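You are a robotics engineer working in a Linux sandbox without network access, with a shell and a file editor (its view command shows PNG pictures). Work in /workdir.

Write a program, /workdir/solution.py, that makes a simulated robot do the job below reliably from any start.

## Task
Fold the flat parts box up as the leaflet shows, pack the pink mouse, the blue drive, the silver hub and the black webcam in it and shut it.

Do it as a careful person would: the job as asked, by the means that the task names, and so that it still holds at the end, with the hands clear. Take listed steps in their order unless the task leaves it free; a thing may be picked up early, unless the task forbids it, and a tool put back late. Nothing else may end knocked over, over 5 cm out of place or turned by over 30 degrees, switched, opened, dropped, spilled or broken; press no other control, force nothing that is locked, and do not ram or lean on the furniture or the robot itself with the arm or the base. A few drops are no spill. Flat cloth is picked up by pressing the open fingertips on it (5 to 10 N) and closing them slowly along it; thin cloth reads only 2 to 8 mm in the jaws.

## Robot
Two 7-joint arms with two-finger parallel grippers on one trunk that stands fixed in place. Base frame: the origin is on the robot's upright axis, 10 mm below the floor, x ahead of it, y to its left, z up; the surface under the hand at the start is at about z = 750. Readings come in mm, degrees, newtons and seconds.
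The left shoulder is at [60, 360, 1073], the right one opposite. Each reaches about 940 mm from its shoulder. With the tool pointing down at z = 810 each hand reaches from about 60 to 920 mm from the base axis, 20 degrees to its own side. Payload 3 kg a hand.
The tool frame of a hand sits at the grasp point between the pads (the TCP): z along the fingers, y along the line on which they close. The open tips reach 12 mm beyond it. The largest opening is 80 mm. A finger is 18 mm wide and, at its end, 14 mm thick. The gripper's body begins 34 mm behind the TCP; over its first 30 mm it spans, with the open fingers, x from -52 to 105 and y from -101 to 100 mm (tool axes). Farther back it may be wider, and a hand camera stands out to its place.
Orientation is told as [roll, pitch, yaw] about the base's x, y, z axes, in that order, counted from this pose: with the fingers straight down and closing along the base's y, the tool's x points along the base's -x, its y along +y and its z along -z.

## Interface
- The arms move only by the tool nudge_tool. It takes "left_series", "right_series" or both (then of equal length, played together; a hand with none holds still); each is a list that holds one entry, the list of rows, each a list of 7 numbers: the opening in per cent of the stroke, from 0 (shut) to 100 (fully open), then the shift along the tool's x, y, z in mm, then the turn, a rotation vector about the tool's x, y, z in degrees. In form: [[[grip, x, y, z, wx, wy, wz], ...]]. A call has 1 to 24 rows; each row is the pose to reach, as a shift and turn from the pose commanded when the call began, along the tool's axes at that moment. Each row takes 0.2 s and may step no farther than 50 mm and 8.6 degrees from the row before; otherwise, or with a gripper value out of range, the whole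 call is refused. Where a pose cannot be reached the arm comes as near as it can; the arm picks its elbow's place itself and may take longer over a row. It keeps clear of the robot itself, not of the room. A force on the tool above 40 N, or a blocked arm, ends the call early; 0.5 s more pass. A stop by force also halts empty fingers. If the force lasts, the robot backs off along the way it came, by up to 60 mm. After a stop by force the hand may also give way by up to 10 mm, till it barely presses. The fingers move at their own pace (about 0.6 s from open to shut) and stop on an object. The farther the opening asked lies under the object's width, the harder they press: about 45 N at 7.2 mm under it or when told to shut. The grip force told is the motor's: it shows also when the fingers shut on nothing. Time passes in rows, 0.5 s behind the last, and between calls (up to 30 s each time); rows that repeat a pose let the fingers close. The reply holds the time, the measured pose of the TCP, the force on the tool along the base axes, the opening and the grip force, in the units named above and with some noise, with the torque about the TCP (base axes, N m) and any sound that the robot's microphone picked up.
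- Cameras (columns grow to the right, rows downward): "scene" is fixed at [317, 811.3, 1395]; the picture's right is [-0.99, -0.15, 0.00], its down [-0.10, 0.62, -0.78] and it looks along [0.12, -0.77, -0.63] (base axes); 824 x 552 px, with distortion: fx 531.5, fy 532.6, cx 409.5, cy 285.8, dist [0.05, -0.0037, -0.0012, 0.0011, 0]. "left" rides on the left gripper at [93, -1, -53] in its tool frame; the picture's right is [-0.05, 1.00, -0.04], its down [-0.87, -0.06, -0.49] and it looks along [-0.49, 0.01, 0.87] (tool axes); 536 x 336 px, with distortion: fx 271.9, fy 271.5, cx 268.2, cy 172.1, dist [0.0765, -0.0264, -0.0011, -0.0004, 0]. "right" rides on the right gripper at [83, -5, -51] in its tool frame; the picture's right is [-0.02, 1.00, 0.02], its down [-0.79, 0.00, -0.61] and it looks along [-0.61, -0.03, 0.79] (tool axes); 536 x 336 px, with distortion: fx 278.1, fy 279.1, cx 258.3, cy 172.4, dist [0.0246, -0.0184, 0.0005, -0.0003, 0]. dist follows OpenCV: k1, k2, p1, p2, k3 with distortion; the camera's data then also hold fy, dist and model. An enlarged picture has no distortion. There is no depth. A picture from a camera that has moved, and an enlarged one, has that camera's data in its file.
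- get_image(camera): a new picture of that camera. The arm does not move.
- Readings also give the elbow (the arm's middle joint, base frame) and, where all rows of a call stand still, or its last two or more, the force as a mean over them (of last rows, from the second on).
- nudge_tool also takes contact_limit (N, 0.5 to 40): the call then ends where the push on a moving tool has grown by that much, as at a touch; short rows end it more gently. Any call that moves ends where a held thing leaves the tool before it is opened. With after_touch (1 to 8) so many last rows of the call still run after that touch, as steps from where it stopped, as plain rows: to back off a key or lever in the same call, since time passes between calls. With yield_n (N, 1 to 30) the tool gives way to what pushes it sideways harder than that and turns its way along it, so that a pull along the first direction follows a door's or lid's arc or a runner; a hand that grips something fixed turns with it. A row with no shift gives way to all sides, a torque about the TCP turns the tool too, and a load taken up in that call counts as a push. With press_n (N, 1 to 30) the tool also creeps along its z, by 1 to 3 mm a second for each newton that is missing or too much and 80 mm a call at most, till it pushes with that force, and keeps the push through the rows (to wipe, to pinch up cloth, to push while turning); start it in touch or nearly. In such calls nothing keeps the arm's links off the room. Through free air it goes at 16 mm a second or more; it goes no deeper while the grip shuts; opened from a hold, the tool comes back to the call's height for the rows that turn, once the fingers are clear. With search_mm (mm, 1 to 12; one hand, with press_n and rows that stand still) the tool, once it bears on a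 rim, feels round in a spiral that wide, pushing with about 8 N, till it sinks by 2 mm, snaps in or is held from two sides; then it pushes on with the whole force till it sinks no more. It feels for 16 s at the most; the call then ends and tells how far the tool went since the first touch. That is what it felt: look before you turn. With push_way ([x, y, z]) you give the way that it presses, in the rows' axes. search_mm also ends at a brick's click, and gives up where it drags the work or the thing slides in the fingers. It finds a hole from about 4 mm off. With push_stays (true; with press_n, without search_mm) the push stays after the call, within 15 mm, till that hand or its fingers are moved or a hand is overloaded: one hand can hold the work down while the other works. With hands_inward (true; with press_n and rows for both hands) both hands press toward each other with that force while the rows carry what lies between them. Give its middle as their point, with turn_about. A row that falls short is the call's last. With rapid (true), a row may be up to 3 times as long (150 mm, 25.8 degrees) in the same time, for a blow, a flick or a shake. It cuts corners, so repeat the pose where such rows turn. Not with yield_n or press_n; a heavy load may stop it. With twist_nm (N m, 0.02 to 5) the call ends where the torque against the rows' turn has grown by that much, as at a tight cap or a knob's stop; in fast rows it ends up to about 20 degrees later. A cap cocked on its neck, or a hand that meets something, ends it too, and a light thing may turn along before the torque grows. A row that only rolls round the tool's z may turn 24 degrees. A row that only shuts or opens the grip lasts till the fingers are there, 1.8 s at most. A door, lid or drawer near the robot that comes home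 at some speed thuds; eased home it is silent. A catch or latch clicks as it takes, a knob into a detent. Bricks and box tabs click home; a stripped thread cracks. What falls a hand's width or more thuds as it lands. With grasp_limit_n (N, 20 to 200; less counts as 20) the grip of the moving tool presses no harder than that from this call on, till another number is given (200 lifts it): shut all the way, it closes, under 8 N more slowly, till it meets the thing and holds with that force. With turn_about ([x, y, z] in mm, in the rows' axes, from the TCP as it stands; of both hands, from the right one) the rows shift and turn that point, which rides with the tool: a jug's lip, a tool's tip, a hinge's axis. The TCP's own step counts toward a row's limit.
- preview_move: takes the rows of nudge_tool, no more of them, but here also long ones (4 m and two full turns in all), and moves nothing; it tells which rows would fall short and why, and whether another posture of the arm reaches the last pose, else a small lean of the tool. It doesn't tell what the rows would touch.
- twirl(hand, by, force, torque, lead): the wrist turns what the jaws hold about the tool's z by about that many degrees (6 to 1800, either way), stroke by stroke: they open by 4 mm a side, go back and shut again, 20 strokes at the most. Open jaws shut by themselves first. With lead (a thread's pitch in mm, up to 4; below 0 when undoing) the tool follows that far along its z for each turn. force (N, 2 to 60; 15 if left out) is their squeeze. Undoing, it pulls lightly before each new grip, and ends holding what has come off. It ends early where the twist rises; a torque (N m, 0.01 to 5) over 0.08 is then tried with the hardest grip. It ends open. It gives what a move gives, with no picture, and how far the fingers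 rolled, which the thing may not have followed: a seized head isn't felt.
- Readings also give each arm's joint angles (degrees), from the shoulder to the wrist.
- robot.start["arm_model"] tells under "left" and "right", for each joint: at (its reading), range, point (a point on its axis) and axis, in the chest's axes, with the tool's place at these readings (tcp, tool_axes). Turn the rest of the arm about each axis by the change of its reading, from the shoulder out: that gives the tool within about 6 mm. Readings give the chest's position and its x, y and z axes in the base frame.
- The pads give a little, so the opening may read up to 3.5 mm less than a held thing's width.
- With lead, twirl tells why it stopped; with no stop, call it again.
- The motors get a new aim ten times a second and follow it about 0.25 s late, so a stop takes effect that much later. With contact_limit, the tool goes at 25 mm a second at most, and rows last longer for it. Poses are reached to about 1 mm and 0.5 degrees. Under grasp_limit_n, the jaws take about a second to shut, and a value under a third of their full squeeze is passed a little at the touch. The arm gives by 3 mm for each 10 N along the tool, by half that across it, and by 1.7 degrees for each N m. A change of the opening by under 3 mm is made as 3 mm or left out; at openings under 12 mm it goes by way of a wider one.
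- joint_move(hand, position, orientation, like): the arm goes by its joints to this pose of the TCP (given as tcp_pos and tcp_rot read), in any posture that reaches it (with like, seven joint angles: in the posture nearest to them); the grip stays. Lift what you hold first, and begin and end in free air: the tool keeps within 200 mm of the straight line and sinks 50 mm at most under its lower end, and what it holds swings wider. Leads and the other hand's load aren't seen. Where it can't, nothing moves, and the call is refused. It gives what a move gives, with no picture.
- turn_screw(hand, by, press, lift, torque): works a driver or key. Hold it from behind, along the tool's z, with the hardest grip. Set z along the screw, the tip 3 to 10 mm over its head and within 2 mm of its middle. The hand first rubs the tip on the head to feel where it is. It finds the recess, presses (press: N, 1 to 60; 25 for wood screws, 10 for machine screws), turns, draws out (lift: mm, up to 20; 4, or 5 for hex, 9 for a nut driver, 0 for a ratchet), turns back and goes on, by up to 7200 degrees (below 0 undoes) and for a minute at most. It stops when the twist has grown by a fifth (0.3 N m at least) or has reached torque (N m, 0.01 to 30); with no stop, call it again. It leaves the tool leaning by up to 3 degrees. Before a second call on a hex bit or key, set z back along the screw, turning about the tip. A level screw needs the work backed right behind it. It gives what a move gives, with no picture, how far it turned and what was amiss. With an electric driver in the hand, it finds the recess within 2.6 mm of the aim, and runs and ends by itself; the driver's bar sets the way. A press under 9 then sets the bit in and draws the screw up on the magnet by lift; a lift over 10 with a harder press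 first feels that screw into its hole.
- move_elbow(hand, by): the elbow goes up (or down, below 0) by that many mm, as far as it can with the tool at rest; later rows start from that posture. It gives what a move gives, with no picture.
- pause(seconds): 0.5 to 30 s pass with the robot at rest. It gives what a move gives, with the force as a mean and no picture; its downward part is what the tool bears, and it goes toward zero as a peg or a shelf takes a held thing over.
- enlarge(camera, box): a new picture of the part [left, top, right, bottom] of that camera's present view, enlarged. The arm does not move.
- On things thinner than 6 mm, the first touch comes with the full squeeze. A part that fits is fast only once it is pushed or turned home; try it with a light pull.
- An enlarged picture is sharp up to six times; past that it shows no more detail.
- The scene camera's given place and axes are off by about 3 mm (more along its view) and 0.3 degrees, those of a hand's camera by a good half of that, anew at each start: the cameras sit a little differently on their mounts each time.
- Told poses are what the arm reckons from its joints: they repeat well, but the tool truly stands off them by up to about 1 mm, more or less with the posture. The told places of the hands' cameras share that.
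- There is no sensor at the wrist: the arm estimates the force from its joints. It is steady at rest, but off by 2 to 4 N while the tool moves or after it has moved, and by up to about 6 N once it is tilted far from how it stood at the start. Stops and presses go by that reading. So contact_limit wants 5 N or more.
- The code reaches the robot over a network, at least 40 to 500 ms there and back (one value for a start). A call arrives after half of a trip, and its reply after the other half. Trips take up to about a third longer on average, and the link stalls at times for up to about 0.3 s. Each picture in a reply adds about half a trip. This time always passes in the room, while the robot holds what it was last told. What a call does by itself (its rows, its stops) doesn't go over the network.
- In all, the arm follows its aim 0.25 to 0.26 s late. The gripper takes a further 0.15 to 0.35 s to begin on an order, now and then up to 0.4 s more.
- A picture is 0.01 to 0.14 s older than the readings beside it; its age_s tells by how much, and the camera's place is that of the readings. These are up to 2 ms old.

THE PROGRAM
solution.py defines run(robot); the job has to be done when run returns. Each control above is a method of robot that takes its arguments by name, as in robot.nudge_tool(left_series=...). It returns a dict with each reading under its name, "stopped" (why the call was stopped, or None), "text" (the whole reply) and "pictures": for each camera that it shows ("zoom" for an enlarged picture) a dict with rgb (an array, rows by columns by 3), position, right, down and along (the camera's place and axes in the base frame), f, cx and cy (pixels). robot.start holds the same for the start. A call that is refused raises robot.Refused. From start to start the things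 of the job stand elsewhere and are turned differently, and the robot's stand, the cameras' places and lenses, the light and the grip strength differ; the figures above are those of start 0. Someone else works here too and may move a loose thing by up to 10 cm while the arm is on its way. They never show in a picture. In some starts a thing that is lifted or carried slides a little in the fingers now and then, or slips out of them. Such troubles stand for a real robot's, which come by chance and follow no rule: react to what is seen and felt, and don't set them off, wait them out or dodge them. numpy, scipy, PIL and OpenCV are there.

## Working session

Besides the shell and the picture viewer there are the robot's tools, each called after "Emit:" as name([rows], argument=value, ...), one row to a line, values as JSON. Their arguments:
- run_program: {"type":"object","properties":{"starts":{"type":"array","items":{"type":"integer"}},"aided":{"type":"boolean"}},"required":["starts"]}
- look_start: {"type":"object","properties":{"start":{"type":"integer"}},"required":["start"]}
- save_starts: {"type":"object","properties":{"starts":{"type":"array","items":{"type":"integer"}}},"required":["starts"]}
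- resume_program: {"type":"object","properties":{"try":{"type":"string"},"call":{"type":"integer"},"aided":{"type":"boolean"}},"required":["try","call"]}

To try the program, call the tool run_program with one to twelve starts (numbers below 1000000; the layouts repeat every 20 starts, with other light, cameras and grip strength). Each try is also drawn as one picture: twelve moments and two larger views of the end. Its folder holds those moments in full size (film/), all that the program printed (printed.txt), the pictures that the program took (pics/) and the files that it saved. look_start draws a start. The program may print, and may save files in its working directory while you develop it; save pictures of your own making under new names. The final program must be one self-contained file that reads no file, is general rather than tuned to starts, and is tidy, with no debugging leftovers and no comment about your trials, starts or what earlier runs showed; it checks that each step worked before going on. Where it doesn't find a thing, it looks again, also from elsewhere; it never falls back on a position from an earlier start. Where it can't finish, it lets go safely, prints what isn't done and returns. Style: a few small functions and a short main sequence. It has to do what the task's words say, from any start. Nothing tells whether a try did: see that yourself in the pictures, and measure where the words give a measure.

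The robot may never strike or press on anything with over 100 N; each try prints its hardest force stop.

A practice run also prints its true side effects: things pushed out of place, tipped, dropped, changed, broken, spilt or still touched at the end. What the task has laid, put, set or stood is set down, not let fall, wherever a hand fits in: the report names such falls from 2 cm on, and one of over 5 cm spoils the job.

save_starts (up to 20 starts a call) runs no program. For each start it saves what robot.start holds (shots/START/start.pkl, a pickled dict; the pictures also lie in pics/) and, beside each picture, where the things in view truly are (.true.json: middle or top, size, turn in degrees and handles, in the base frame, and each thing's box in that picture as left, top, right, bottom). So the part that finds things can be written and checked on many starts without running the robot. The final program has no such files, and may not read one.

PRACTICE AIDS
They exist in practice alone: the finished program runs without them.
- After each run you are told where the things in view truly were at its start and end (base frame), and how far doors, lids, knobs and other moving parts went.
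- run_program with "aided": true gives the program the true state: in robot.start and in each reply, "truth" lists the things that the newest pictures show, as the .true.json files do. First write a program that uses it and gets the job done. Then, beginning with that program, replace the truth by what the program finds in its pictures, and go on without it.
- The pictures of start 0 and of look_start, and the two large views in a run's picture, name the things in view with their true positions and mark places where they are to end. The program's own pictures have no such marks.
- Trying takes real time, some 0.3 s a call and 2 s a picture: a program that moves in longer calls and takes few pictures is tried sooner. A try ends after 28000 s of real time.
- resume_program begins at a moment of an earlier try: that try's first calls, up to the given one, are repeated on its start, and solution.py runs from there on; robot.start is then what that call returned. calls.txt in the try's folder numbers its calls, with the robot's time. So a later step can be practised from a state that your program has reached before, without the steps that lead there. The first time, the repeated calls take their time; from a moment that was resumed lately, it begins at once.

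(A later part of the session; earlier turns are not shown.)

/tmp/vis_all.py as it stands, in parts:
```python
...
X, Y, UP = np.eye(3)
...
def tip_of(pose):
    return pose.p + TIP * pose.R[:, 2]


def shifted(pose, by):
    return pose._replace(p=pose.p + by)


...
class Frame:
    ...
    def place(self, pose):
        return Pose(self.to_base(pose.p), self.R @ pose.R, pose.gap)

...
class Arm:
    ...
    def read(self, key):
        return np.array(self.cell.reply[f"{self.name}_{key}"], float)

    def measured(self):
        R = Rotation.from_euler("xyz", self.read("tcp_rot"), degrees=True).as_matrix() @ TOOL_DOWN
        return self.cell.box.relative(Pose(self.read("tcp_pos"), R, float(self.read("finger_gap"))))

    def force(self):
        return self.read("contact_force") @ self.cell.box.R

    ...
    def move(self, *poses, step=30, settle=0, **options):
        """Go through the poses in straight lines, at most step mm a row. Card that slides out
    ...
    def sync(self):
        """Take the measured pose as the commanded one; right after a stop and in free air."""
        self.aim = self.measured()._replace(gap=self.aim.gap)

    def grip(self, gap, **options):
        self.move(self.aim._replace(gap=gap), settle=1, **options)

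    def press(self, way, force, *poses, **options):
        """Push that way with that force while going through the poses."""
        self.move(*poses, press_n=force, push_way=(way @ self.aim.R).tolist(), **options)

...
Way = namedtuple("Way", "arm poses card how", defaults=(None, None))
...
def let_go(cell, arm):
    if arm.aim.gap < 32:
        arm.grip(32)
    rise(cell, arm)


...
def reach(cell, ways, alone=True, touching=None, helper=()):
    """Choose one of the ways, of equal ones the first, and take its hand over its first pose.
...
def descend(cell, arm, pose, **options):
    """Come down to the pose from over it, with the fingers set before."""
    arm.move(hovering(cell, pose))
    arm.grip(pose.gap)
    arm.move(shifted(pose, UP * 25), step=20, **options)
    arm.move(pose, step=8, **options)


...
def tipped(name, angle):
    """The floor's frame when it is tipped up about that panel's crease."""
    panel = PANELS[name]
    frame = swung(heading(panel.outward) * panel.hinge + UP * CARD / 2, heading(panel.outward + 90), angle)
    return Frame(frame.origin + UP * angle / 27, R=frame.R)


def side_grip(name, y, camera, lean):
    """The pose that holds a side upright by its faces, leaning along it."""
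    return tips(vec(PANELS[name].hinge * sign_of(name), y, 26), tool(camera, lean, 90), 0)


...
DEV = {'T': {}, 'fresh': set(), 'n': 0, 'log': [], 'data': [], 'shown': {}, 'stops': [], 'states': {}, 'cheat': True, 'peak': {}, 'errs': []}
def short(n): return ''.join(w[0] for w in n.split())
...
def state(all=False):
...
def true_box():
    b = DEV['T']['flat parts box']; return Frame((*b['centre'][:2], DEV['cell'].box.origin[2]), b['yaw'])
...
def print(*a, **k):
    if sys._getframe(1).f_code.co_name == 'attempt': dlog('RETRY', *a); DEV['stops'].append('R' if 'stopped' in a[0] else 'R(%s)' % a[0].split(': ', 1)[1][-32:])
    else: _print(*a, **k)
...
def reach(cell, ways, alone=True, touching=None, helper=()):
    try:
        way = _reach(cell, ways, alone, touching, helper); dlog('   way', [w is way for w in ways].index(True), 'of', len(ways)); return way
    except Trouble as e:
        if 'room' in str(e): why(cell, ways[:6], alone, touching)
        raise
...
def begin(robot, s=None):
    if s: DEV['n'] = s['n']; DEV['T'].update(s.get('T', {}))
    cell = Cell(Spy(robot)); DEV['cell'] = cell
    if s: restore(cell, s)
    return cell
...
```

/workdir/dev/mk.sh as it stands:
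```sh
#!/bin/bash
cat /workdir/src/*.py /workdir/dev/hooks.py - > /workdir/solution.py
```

```bash
cd /workdir; echo 35; dev/lg 103 35 370 402 "descend\|reach\|views_\|stand_by\|rise"; echo 32;  dev/lg 103 32 374 406 "descend\|reach\|views_\|stand_by\|rise"; echo 38; dev/lg 103 38 758 826 "descend\|reach\|views_\|stand_by\|rise\| way\|set_down"
```

```text
35
#370 roll_fron r -21,-94,65 ln25 F0,-4,-0 g42.9:0N box-1,+4,-1.7 fw=91 iw=12 lfe=92 rfe=92 wt=16
#371 roll_fron r -20,-81,54 ln25 F1,-4,2 g43.6:0N box-1,+3,-1.7 rfe=94 wt=42
#372 roll_fron r -20,-72,45 ln25 F3,-8,5 g39.6:0N box-1,+3,-0.7 lfe=98 rfe=99 wt=67
#373 roll_fron r -19,-67,39 ln16 F2,-2,6 g36.5:0N box-1,+3,-0.7 ls=90 wt=86
#374 roll_fron r -19,-66,32 ln1 F4,2,5 g33.9:0N box-1,+2,-1.7 iw=24 lfe=94 ls=91 rfe=94 wt=98
#375 roll_fron r -20,-66,20 ln0 F2,0,6 g31.9:2N iw=40
#376 let_go l 101,48,26 ln30 F-2,0,-1 g31.9:0N lfe=92 rfe=92
#379 roll_fron r -19,-69,12 ln10 F3,2,8 g29.3:3N box-0,+2,+0.3 iw=57
#380 roll_fron r -19,-70,12 ln9 F3,2,8 g26.6:19N box-1,+2,+0.3 iw=66 wt=92
#381 roll_fron r -19,-70,12 ln6 F2,-1,5 g23.8:17N box-1,+3,+0.3 iw=74 ls=90 wt=86
#382 roll_fron r -19,-70,11 ln2 F1,0,5 g19.6:17N box-1,+3,+0.3 iw=85 wt=80
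#383 roll_fron r -20,-72,11 ln2 F2,-2,4 g16.1:17N box-1,+2,+0.3 fw=89 iw=91 wt=77
#384 roll_fron r -20,-74,11 ln6 F2,2,3 g14.5:14N box-2,+1,+0.3 TILT1 iw=96 wt=74
#385 roll_fron r -20,-75,11 ln10 F1,1,4 g14.3:13N box-2,+1,+0.3 TILT3
#386 roll_fron r -20,-75,11 ln14 F-0,-2,5 g14.3:13N box-2,+1,+0.3 TILT6
#387 roll_fron r -20,-77,11 ln1 F1,2,3 g14.5:14N box-2,-1,+0.3 iw=99
#388 roll_fron r -20,-77,10 ln8 F2,-1,3 g11.0:20N box-2,+2,+0.3 fw=90 iw=109 wt=71
#389 roll_fron r -21,-77,10 ln0 F0,1,3 g9.2:15N box-2,+1,+0.3
#390 let_go r -20,-78,8 ln0 F1,0,-2 g32.3:0N box-2,+1,+0.3
===== press_front_
   way 0 of 2
#395 LOOK True {} 
#400 press_fro r 0,-76,50 ln0 F1,-1,4 g80.1:0N 
#401 press_fro r 0,-76,49 ln0 F-6,-7,26 g80.1:0N wt=69
32
#374 roll_fron r -20,-94,64 ln25 F-1,-5,1 g43.9:0N box-0,+4,-1.5 fw=91 iw=12 lfe=91 rfe=91 wt=17
#375 roll_fron r -20,-81,54 ln25 F-1,-4,6 g44.2:0N box-0,+4,-1.5 wt=43
#376 roll_fron r -19,-72,44 ln25 F1,-4,6 g40.3:0N box-1,+3,-0.5 wt=70
#377 roll_fron r -19,-66,37 ln15 F2,-2,5 g37.0:0N box-1,+2,-0.5 iw=9 wt=92
#378 roll_fron r -19,-65,32 ln1 F1,0,10 g34.3:0N box-1,+2,-0.5 iw=22 wt=98
#379 roll_fron r -19,-67,21 ln0 F1,-0,8 g30.0:2N iw=42
#380 let_go l 101,48,26 ln30 F-1,1,2 g31.7:0N 
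#383 roll_fron r -19,-69,13 ln10 F0,-2,8 g28.7:7N box-1,+3,-0.5 iw=57
#384 roll_fron r -19,-72,11 ln9 F1,1,8 g11.2:37N box-0,+8,-0.5 iw=110 wt=70
#385 roll_fron r -20,-76,11 ln5 F1,2,4 g9.9:35N box-1,+4,-0.5
#386 roll_fron r -20,-77,11 ln2 F-1,1,5 g9.2:33N box-2,+2,-0.5
#387 roll_fron r -20,-78,11 ln2 F-0,1,5 g9.2:33N box-2,+1,-0.5 TILT2
#388 roll_fron r -20,-78,11 ln6 F-1,1,5 g9.2:32N box-2,+1,+0.5 TILT6
#389 roll_fron r -20,-78,11 ln10 F-2,0,5 g9.2:32N box-2,+1,+0.5 TILT10
#390 roll_fron r -20,-78,11 ln14 F2,1,5 g9.2:32N box-2,+1,+0.5 TILT14
#391 roll_fron r -20,-77,11 ln0 F1,0,4 g9.2:32N box-2,+2,+0.5
#392 roll_fron r -19,-76,10 ln7 F-1,-1,5 g10.6:36N box-2,+3,+0.5 iw=102 wt=78
#393 roll_fron r -20,-77,10 ln0 F1,1,4 g9.2:33N box-2,+2,+0.5 wt=77
#394 let_go r -20,-78,8 ln0 F0,1,0 g32.3:0N box-2,+1,+0.5
===== press_front_
   way 0 of 2
#399 LOOK True {} 
#404 press_fro r -0,-77,49 ln0 F1,-0,4 g79.9:0N iw=99 wt=80
#405 press_fro r 0,-75,48 ln0 F-6,-2,25 g79.9:0N iw=91 wt=88
38
#760 pack r 80,-381,4 ln0 F2,-1,1 g0.0:16N 
RETRY pack: the silver hub is not in the fingers
#761 let_go r 80,-381,4 ln0 F2,-1,0 g32.0:0N 
#777 pack r 79,-478,4 ln0 F1,0,1 g30.0:22N 
#778 pack r 56,23,66 ln0 F0,-0,-1 g30.0:22N 
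#785 LOOK True {} 
===== pack bw
#794 pack r 214,-187,4 ln0 F-0,-0,0 g29.2:23N 
#795 pack r 100,-91,66 ln0 F1,-2,-1 g13.7:0N 
   !! stopped in row 11 (right hand): the held thing left the tool
#796 pack r 21,-25,66 ln0 F-0,-2,-1 g0.0:0N 
RETRY pack: the black webcam is not in the fingers
#797 let_go r 21,-25,66 ln0 F-0,-2,-1 g32.0:0N 
#813 pack r 139,-108,4 ln0 F1,-1,1 g24.6:24N 
RETRY pack: the black webcam is not in the fingers
#814 let_go r 139,-108,4 ln0 F1,-1,1 g31.6:0N 
#824 pack r 139,-106,4 ln0 F-1,-1,1 g24.6:23N 
RETRY pack: the black webcam is not in the fingers
#825 let_go r 139,-106,4 ln0 F-1,-1,1 g31.6:0N 
```

```bash
cd /workdir && echo 32; dev/lg 103 32 273 280; dev/lg 103 32 706 709; echo 20; dev/lg 103 20 8 11;  dev/lg 103 20 295 299; dev/lg 103 20 836 839; echo 22; dev/lg 103 22 322 325; echo 35; dev/lg 103 35 843 847
```

```text
32
#273 descend r -101,-48,25 ln30 F2,-1,1 g45.9:0N 
#274 take_hold r -101,-49,26 ln30 F1,-1,1 g2.6:37N ls=90
#275 reach l -141,85,110 ln25 F-1,1,1 g79.9:0N 
   way 12 of 15
#276 descend l -141,85,110 ln25 F-1,1,1 g0.0:29N 
#277 descend l -141,85,110 ln25 F-1,1,1 g0.0:28N 
#278 descend l -141,85,50 ln25 F-3,2,3 g0.0:28N 
#279 descend l -140,85,30 ln24 F-2,-0,12 g9.6:0N box+1,-2,+0.2 TILT1 lbe=-12
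   !! stopped in row 4 (left hand): 55 N 
RETRY fold_ear: the left arm stopped in row 4 (left hand): the force on the tool passed its limit at 55 N (the readings are from after the s
#280 let_go r -101,-49,26 ln30 F2,-1,0 g31.7:0N box+1,-2,+0.2 lbe=-25
#706 take_hold l 102,-20,26 ln28 F-3,1,2 g2.6:36N 
#707 tip_tray l 101,63,106 ln38 F1,1,2 g0.0:29N box+1,+33,+1.5 bw=17
   !! stopped in row 13 (left hand): the held thing left the tool
#708 tip_tray l 107,-15,50 ln23 F-2,-2,6 g0.0:29N box+4,+29,+1.5 bw=14
   !! stopped in row 18 (left hand): 50 N 
RETRY raise_back_wall: the left arm stopped in row 18 (left hand): the force on the tool passed its limit at 50 N (the readings are from aft
#709 let_go l 106,-15,49 ln23 F-3,0,0 g32.0:0N box+4,+29,+1.5
20
#8 reach l 0,-0,230 ln0 F1,-2,2 g80.0:0N box+1,-2,+0.4
   way 0 of 2
#9 feel_tabl l 0,0,24 ln0 F1,-2,0 g40.0:0N box+1,-2,+0.4
#10 feel_tabl l 0,0,8 ln0 F0,-0,-0 g40.0:0N box+1,-2,+0.4
   !! stopped in row 7 (left hand): 40 N 
RETRY survey: the left arm stopped in row 7 (left hand): the force on the tool passed its limit at 40 N (the readings are from after the sto
#11 rise l 1,0,110 ln0 F1,-1,-3 g40.0:0N box+1,-2,+0.4
#295 descend l 102,48,26 ln30 F-1,1,-1 g35.2:0N 
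#296 take_hold l 102,48,26 ln30 F-1,1,-0 g2.8:28N box+1,-1,+0.5
#297 reach r 217,-289,187 ln8 F0,-1,0 g32.0:0N 
   !! stopped (right hand): 50 N 
RETRY fold_ear: the right arm stopped (right hand): the force on the tool passed its limit at 50 N (the readings are from after the stop); t
#298 let_go l 101,48,26 ln30 F1,-0,0 g32.0:0N 
#299 rise l 101,48,109 ln30 F0,-2,-3 g32.0:0N 
#836 swing_lid l -0,9,140 ln20 F0,2,0 g70.0:0N l=40
#837 swing_lid r -0,-111,53 ln30 F1,-1,-2 g79.6:0N bw=91
#838 swing_lid l 3,15,126 ln21 F1,2,1 g70.0:0N box-0,-2,-0.6 rw=78
   !! stopped in row 6 (left hand): 46 N 
RETRY shut: the left arm stopped in row 6 (left hand): the force on the tool passed its limit at 46 N (the readings are from after the stop)
#839 rise r -0,-111,144 ln30 F1,-2,-2 g79.6:0N box-0,-2,+0.4 lbe=94 l=42 rbe=94
22
#322 take_hold l 101,-52,26 ln17 F-0,-2,2 g2.9:20N box-1,+3,-0.3 rs=90
#323 tip_tray l 101,-68,39 ln13 F-1,-3,3 g2.9:20N box-0,-22,-0.3 TILT6 bw=6
#324 tip_tray l 101,-52,28 ln17 F-1,-3,3 g2.9:20N box-1,+3,-0.3 TILT1 bw=1
#325 let_go l 101,-52,27 ln17 F0,-2,0 g32.0:0N box+0,+4,+0.7
35
#843 tuck_flap l 2,4,89 ln18 F-4,4,17 g69.7:0N box-1,+1,-0.2 rbe=102
#844 tuck_flap r 0,-76,56 ln22 F3,0,0 g79.9:0N box-1,+1,-0.2 rbe=107 rs=92
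#845 tuck_flap l 11,4,77 ln16 F-3,-1,3 g69.7:0N box+5,+5,+1.8 f=64 iw=63 l=107 rbe=120 rs=88 rw=100
   !! stopped in row 7 (left hand): the arm was blocked (forearm on the other arm)
RETRY shut: the left arm stopped in row 7 (left hand): the arm was blocked (forearm on the other arm); the commanded pose is now the measure
#846 rise r 0,-83,49 ln21 F2,-0,-2 g79.9:0N box+4,+4,+1.8 fw=44
   !! stopped in row 1 (left hand): the arm was blocked (forearm on the other arm)
#847 rise l 10,3,225 ln16 F-2,-1,-3 g69.7:0N box+4,+4,+1.8 f=63 ls=86 rbe=90
```

```bash
cd /workdir && dev/mk.sh <<E
S = $(dev/st 103 22 313)
def run(robot):
    cell = begin(robot, S); DEV['step']='x'; arm = cell.left
    def f(t):
        T = DEV['T']; z = lambda n: '%s%.0f' % (short(n), T[n]['centre'][2] - cell.box.origin[2]) if n in DEV['fresh'] else ''
        print(t, z('front wall'), z('inner wall'), z('flat parts box'), z('back wall'), 'F', arm.force(), 'T%.2f' % (arm.read('ft_torque') @ cell.box.R)[0], arm.measured().gap, state())
    for name, y, lean, z in (('front wall', -52, 17, 0), ('front wall', -52, 10, -12), ('front wall', 50, 10, -12), ('back wall', -20, -28, 0)):
        cell.box = true_box(); grip = shifted(side_grip("right side", y, 90, lean), z * UP); print(name, y, lean, z)
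        reach(cell, [Way(arm, [grip], [np.zeros((0, 3))])]); descend(cell, arm, grip._replace(gap=35)); arm.grip(0, grasp_limit_n=45); f(0)
        st = (6, 14, 24, 36) if 'front' in name else (6, 14, 22)
        for a in st: arm.move(tipped(name, a).place(grip), settle=2); f(a)
        arm.move(*[tipped(name, a).place(grip) for a in st[::-1]], grip); let_go(cell, arm)
E
```

```text
(no output)
```

Emit:
resume_program(try="103_start22", call=313, aided=true)

```text
start 22: the program ran to its end; ended at 709 s after 56 calls; force stops 0; side effects: none; picture: runs/104_start22/film.png
truly, at the start (base frame, mm): flat parts box middle [616.0, 100.0, 738.0], turned 21.0 degrees; pink mouse middle [461.0, -157.0, 752.0], turned -139.0 degrees; flat parts box inside top [616.0, 102.0, 740.0], turned 21.0 degrees; blue drive middle [570.0, -201.0, 745.0], turned -138.0 degrees; silver hub middle [607.0, -281.0, 745.0], turned -22.0 degrees; black webcam middle [425.0, -291.0, 750.0], turned -49.0 degrees; flat parts box back wall middle [580.0, 198.0, 738.0], turned to -0.0 degrees (shut 90.0, open 0.0); flat parts box left back ear middle [464.0, 153.0, 738.0], turned to 0.0 degrees (shut 90.0, open 0.0); flat parts box left side middle [500.0, 56.0, 738.0], turned to 0.0 degrees (shut 90.0, open 0.0); flat parts box lid middle [545.0, 290.0, 738.0], turned to -0.0 degrees (shut 90.0, open 0.0); flat parts box left lid wing middle [437.0, 253.0, 738.0], turned to 0.0 degrees (shut 90.0, open 0.0); flat parts box left front ear middle [538.0, -44.0, 738.0], turned to -0.0 degrees (shut 90.0, open 0.0); flat parts box right back ear middle [696.0, 241.0, 738.0], turned to 0.0 degrees (shut 90.0, open 0.0); flat parts box right side middle [733.0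, 144.0, 738.0], turned to 0.0 degrees (shut 90.0, open 0.0); flat parts box front wall middle [653.0, 2.0, 738.0], turned to -0.0 degrees (shut 90.0, open 0.0); flat parts box right lid wing middle [651.0, 333.0, 738.0], turned to 0.0 degrees (shut 90.0, open 0.0)
truly, at the end (base frame, mm): flat parts box middle [564.0, 109.0, 739.0], turned -6.0 degrees; pink mouse middle [461.0, -157.0, 752.0], turned -139.0 degrees; flat parts box inside top [564.0, 111.0, 740.0], turned -6.0 degrees; blue drive middle [570.0, -201.0, 745.0], turned -138.0 degrees; silver hub middle [607.0, -281.0, 745.0], turned -22.0 degrees; black webcam middle [425.0, -291.0, 750.0], turned -49.0 degrees; flat parts box right side middle [665.0, 99.0, 761.0], turned to 90.0 degrees (shut 90.0, open 0.0); flat parts box right front ear middle [628.0, 22.0, 761.0], turned to 86.4 degrees (shut 90.0, open 0.0); flat parts box right back ear middle [648.0, 179.0, 761.0], turned to 89.4 degrees (shut 90.0, open 0.0); flat parts box front wall middle [553.0, 6.0, 739.0], turned to 1.1 degrees (shut 90.0, open 0.0); flat parts box wall top middle [550.0, -20.0, 739.0], turned to 0.9 degrees (shut 90.0, open 0.0); flat parts box inner wall middle [547.0, -45.0, 741.0], turned to 1.1 degrees (shut 90.0, open 0.0); flat parts box back wall middle [575.0, 213.0, 739.0], turned to -0.2 degrees (shut 90.0, open 0.0); flat parts box left front ear middle [483.0, 39.0, 761.0], turned to 89.4 degrees (shut 90.0, open 0.0); flat parts box left side middle [463.0, 120.0, 761.0], turned to 89.9 degrees (shut 90.0, open 0.0); flat parts box left back ear middle [496.0, 197.0, 761.0], turned to 86.6 degrees (shut 90.0, open 0.0)
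truly, parts that move: flat parts box back wall turns from 90 (shut) to 0 (open) degrees: -0 at the start, -1.8 to 11.2 on the way, -0.2 at the end; flat parts box left back ear turns from 90 (shut) to 0 (open) degrees: 0 at the start, -67.4 to 142.1 on the way, 86.6 at the end; flat parts box left side turns from 90 (shut) to 0 (open) degrees: 0 at the start, 0 to 158.9 on the way, 89.9 at the end; flat parts box lid turns from 90 (shut) to 0 (open) degrees: -0 at the start, -0.7 to 10.8 on the way, -0 at the end; flat parts box left lid wing turns from 90 (shut) to 0 (open) degrees: 0 at the start, 0 to 0 on the way, 0 at the end; flat parts box left front ear turns from 90 (shut) to 0 (open) degrees: -0 at the start, -63.3 to 171.1 on the way, 89.4 at the end; flat parts box right back ear turns from 90 (shut) to 0 (open) degrees: 0 at the start, -78.8 to 167.5 on the way, 89.4 at the end; flat parts box right side turns from 90 (shut) to 0 (open) degrees: 0 at the start, 0 to 163 on the way, 90 at the end
front wall -52 17 0
0 fw2 iw2 fpb2 bw2 F [-0.6 -2.   1.6] T0.26 2.9 
6 fw1 iw2 fpb9 bw19 F [-1.4 -0.3  2.8] T0.04 2.9 box+0,-2,+0.0 TILT5
14 fw2 iw2 fpb19 bw39 F [-0.5  0.4  2.2] T-0.27 2.9 box-0,-5,+0.0 TILT12
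24 fw3 iw2 fpb27 bw56 F [-1.3 -0.3  3.4] T-0.09 2.9 box-1,-11,+0.0 TILT16
36 fw4 iw1 fpb32 bw65 F [-1.4  0.9  1.8] T-0.09 2.9 box-1,-20,+0.0 TILT19
front wall -52 10 -12
0 fw2 iw4 fpb2 bw1 F [-1.  -2.2  1.3] T0.23 2.9 
6 fw2 iw2 fpb11 bw21 F [-1.  -0.8  0.6] T-0.03 2.9 TILT6
14 fw3 iw2 fpb20 bw40 F [-1.3 -0.1  1. ] T-0.21 2.9 box-1,-3,+0.0 TILT12
24 fw4 iw1 fpb29 bw59 F [-1.2  0.9  2.2] T-0.24 2.9 box-0,-9,+0.0 TILT17
36 fw5 iw1 fpb36 bw72 F [-0.8  2.5  1.7] T-0.44 2.9 box+1,-15,+0.0 TILT20
front wall 50 10 -12
0 fw2  fpb2 bw2 F [-0.2 -1.5  1.5] T0.14 2.9 
6 fw2  fpb11 bw20 F [-0.3 -1.1  1.1] T-0.24 2.9 TILT6
14 fw4  fpb23 bw44 F [-0.6 -0.8 -0.6] T-0.16 2.9 box+0,-4,+0.0 TILT12
24 fw9  fpb40 bw73 F [ 0.1 -0.9 -0.2] T-0.10 2.9 box+0,-11,+0.0 TILT19
36 fw16  fpb57 bw101 F [-0.7  0.5 -0.4] T-0.25 2.9 box-0,-25,+0.0 TILT25
back wall -20 -28 0
0 fw2 iw2 fpb2 bw2 F [-0.1  0.3  2.3] T-0.17 2.9 
6 fw21 iw27 fpb11 bw2 F [-1.  -0.6  0.7] T0.28 2.9 TILT6
14 fw45 iw56 fpb22 bw3 F [-0.5 -1.5  1.1] T0.32 2.9 box+1,+4,+0.0 TILT12
22 fw67 iw85 fpb34 bw4 F [-1.2 -2.   0.8] T0.45 2.9 box+0,+9,+0.0 TILT19
```

```bash
cd /workdir && dev/mk.sh <<E
S = $(dev/st 103 22 313)
def run(robot):
    cell = begin(robot, S); DEV['step']='x'; arm = cell.left
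    def f(t):
        T = DEV['T']; print(t, 'F', arm.force(), tip_of(arm.measured()), [round(T[n]['now']) for n in ('front wall', 'back wall')], state())
    for name, y, lean, P in (('front wall', -58, 10, 8), ('back wall', -20, -28, 0)):
        cell.box = true_box(); grip = side_grip("right side", y, 90, lean); print(name, y, lean)
        reach(cell, [Way(arm, [grip], [np.zeros((0, 3))])]); descend(cell, arm, grip._replace(gap=35)); arm.grip(0, grasp_limit_n=45)
        st = (14, 24, 36, 48, 60, 72) if P else (14, 30, 45, 60, 75, 88)
        for a in st:
            pose = tipped(name, a).place(grip)
            if P and a > 14: arm.press(-UP, P, pose)
            else: arm.move(pose)
            f(a)
        arm.sync(); arm.move(*[tipped(name, a).place(grip) for a in st[::-1]], grip); f('back'); let_go(cell, arm); f('end')
E
```

```text
(no output)
```

Emit:
resume_program(try="103_start22", call=313, aided=true)

```text
start 22: the program crashed; ended at 637 s after 16 calls; force stops 0; side effects: sp box right side is still touched; sp box right front ear is still touched; picture: runs/105_start22/film.png
truly, at the start (base frame, mm): flat parts box middle [616.0, 100.0, 738.0], turned 21.0 degrees; pink mouse middle [461.0, -157.0, 752.0], turned -139.0 degrees; flat parts box inside top [616.0, 102.0, 740.0], turned 21.0 degrees; blue drive middle [570.0, -201.0, 745.0], turned -138.0 degrees; silver hub middle [607.0, -281.0, 745.0], turned -22.0 degrees; black webcam middle [425.0, -291.0, 750.0], turned -49.0 degrees; flat parts box back wall middle [580.0, 198.0, 738.0], turned to -0.0 degrees (shut 90.0, open 0.0); flat parts box left back ear middle [464.0, 153.0, 738.0], turned to 0.0 degrees (shut 90.0, open 0.0); flat parts box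 left side middle [500.0, 56.0, 738.0], turned to 0.0 degrees (shut 90.0, open 0.0); flat parts box lid middle [545.0, 290.0, 738.0], turned to -0.0 degrees (shut 90.0, open 0.0); flat parts box left lid wing middle [437.0, 253.0, 738.0], turned to 0.0 degrees (shut 90.0, open 0.0); flat parts box left front ear middle [538.0, -44.0, 738.0], turned to -0.0 degrees (shut 90.0, open 0.0); flat parts box right back ear middle [696.0, 241.0, 738.0], turned to 0.0 degrees (shut 90.0, open 0.0); flat parts box right side middle [733.0, 144.0, 738.0], turned to 0.0 degrees (shut 90.0, open 0.0); flat parts box front wall middle [653.0, 2.0, 738.0], turned to -0.0 degrees (shut 90.0, open 0.0); flat parts box right lid wing middle [651.0, 333.0, 738.0], turned to 0.0 degrees (shut 90.0, open 0.0)
truly, at the end (base frame, mm): flat parts box middle [560.0, 72.0, 752.0], turned -6.0 degrees; pink mouse middle [461.0, -157.0, 752.0], turned -139.0 degrees; flat parts box inside top [561.0, 74.0, 754.0], turned -6.0 degrees; blue drive middle [570.0, -201.0, 745.0], turned -138.0 degrees; silver hub middle [607.0, -281.0, 745.0], turned -22.0 degrees; black webcam middle [425.0, -291.0, 750.0], turned -49.0 degrees; flat parts box right front ear middle [624.0, -20.0, 760.0], turned to 80.9 degrees (shut 90.0, open 0.0); flat parts box right side middle [661.0, 58.0, 775.0], turned to 90.3 degrees (shut 90.0, open 0.0); flat parts box front wall middle [550.0, -30.0, 738.0], turned to 9.7 degrees (shut 90.0, open 0.0); flat parts box wall top middle [547.0, -56.0, 739.0], turned to 1.3 degrees (shut 90.0, open 0.0); flat parts box right back ear middle [644.0, 137.0, 787.0], turned to 89.7 degrees (shut 90.0, open 0.0); flat parts box inner wall middle [544.0, -81.0, 739.0], turned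 to 0.7 degrees (shut 90.0, open 0.0); flat parts box left front ear middle [479.0, -1.0, 761.0], turned to 89.6 degrees (shut 90.0, open 0.0); flat parts box back wall middle [571.0, 175.0, 769.0], turned to -2.5 degrees (shut 90.0, open 0.0); flat parts box left side middle [459.0, 79.0, 775.0], turned to 89.9 degrees (shut 90.0, open 0.0); flat parts box left back ear middle [493.0, 154.0, 788.0], turned to 86.8 degrees (shut 90.0, open 0.0)
truly, parts that move: flat parts box back wall turns from 90 (shut) to 0 (open) degrees: -0 at the start, -2.5 to -0 on the way, -2.5 at the end; flat parts box left back ear turns from 90 (shut) to 0 (open) degrees: 0 at the start, 0 to 87 on the way, 86.8 at the end; flat parts box left side turns from 90 (shut) to 0 (open) degrees: 0 at the start, 0 to 89.9 on the way, 89.9 at the end; flat parts box lid turns from 90 (shut) to 0 (open) degrees: -0 at the start, -0 to -0 on the way, 0 at the end; flat parts box left lid wing turns from 90 (shut) to 0 (open) degrees: 0 at the start, 0 to 0 on the way, 0 at the end; flat parts box left front ear turns from 90 (shut) to 0 (open) degrees: -0 at the start, -0 to 90 on the way, 89.6 at the end; flat parts box right back ear turns from 90 (shut) to 0 (open) degrees: 0 at the start, 0 to 90 on the way, 89.7 at the end; flat parts box right side turns from 90 (shut) to 0 (open) degrees: 0 at the start, 0 to 90.4 on the way, 90.3 at the end
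front wall -58 10
14 F [0.1 0.6 1.8] [101.9 -64.5  32.5] [10, -2] box+0,-4,+0.0 TILT12
24 F [-0.9  1.2  3.6] [101.6 -69.2  31.6] [12, -2] box+0,-11,+0.0 TILT13
36 F [-1.8  2.7  6. ] [101.8 -76.   30.4] [10, -2] box+0,-21,+0.0 TILT10
48 F [1.1 3.4 7.9] [102.3 -82.5  30.6] [9, -2] box+0,-30,+0.0 TILT9
60 F [0.1 2.6 8.4] [102.6 -89.8  30.3] [6, -2] box+1,-40,+0.0 TILT6
Traceback (most recent call last):
  File "solution.py", line 1644, in run
    if P and a > 14: arm.press(-UP, P, pose)
                     ~~~~~~~~~^^^^^^^^^^^^^^
  File "solution.py", line 356, in press
    self.move(*poses, press_n=force, push_way=(way @ self.aim.R).tolist(), **options)
    ~~~~~~~~~^^^^^^^^^^^^^^^^^^^^^^^^^^^^^^^^^^^^^^^^^^^^^^^^^^^^^^^^^^^^^^^^^^^^^^^^
  File "solution.py", line 339, in move
    self.check()
    ~~~~~~~~~~^^
  File "solution.py", line 345, in check
    raise Trouble(f"the {self.name} arm {reply['stopped'] or 'does not reach'}")
<run_path>.Trouble: the left arm does not reach
```

```bash
cd /workdir && ls -la . src dev && wc -l src/*
```

```text
.:
total 132
drwxr-xr-x   9 agent agent  4096 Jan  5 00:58 .
drwxr-xr-x  22 root  root   4096 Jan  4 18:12 ..
drwxr-xr-x   2 agent agent  4096 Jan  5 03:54 dev
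drwxr-xr-x   4 agent agent  4096 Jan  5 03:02 old
drwxr-xr-x   2 agent agent  4096 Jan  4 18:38 pics
drwxr-xr-x 143 agent agent  4096 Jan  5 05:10 runs
drwxr-xr-x  22 agent agent  4096 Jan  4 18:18 shots
-rw-r--r--   1 agent agent 82757 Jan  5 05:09 solution.py
drwxr-xr-x   2 agent agent  4096 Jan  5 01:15 src
drwxr-xr-x   3 agent agent  4096 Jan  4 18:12 start0

dev:
total 136
drwxr-xr-x 2 agent agent  4096 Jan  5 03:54 .
drwxr-xr-x 9 agent agent  4096 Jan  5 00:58 ..
-rw-r--r-- 1 agent agent  1064 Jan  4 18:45 arm.py
-rw-r--r-- 1 agent agent   617 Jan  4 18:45 chk.py
-rw-r--r-- 1 agent agent   561 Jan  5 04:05 dry.py
-rw-r--r-- 1 agent agent   727 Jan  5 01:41 ed.py
-rw-r--r-- 1 agent agent   880 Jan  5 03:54 evlook.py
-rw-r--r-- 1 agent agent  1083 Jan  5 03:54 evspot.py
-rw-r--r-- 1 agent agent  3532 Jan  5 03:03 fake.py
-rw-r--r-- 1 agent agent  1321 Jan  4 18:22 geo.py
-rw-r--r-- 1 agent agent   567 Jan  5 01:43 grid.py
-rw-r--r-- 1 agent agent 12118 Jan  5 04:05 hooks.py
-rw-r--r-- 1 agent agent 13737 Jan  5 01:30 layouts.pkl
-rw-r--r-- 1 agent agent   405 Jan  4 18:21 leaf.py
-rwxr-xr-x 1 agent agent   157 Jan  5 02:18 lg
-rw-r--r-- 1 agent agent  7776 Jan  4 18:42 lib.py
-rw-r--r-- 1 agent agent  1114 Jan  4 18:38 maps.py
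-rwxr-xr-x 1 agent agent    81 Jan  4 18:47 mk.sh
-rwxr-xr-x 1 agent agent  1105 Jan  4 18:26 mont.py
-rw-r--r-- 1 agent agent   700 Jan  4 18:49 off.py
-rw-r--r-- 1 agent agent  1236 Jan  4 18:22 ortho.py
-rw-r--r-- 1 agent agent   768 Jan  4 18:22 poses.npy
-rwxr-xr-x 1 agent agent   137 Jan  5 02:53 rs
-rw-r--r-- 1 agent agent  2169 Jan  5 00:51 shut_091.py
-rwxr-xr-x 1 agent agent   245 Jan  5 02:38 st
-rw-r--r-- 1 agent agent   640 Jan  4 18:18 sum.py
-rw-r--r-- 1 agent agent  2488 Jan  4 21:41 trial.py
-rw-r--r-- 1 agent agent  1667 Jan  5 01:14 vis.py

src:
total 92
drwxr-xr-x 2 agent agent  4096 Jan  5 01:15 .
drwxr-xr-x 9 agent agent  4096 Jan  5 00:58 ..
-rw-r--r-- 1 agent agent  3846 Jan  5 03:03 10_geometry.py
-rw-r--r-- 1 agent agent  3211 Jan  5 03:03 20_blank.py
-rw-r--r-- 1 agent agent  8612 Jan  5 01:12 30_arm.py
-rw-r--r-- 1 agent agent  8015 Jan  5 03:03 40_plan.py
-rw-r--r-- 1 agent agent 10403 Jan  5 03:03 45_sight.py
-rw-r--r-- 1 agent agent  2783 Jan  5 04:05 46_things.py
-rw-r--r-- 1 agent agent  6226 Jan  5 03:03 50_look.py
-rw-r--r-- 1 agent agent  6374 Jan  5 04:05 60_crease.py
-rw-r--r-- 1 agent agent 12714 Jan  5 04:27 62_tray.py
-rw-r--r-- 1 agent agent  3331 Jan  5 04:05 70_pack.py
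-rw-r--r-- 1 agent agent  2461 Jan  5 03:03 80_shut.py
  126 src/10_geometry.py
   72 src/20_blank.py
  165 src/30_arm.py
  184 src/40_plan.py
  211 src/45_sight.py
   50 src/46_things.py
  157 src/50_look.py
  132 src/60_crease.py
  262 src/62_tray.py
   77 src/70_pack.py
   62 src/80_shut.py
 1498 total
```

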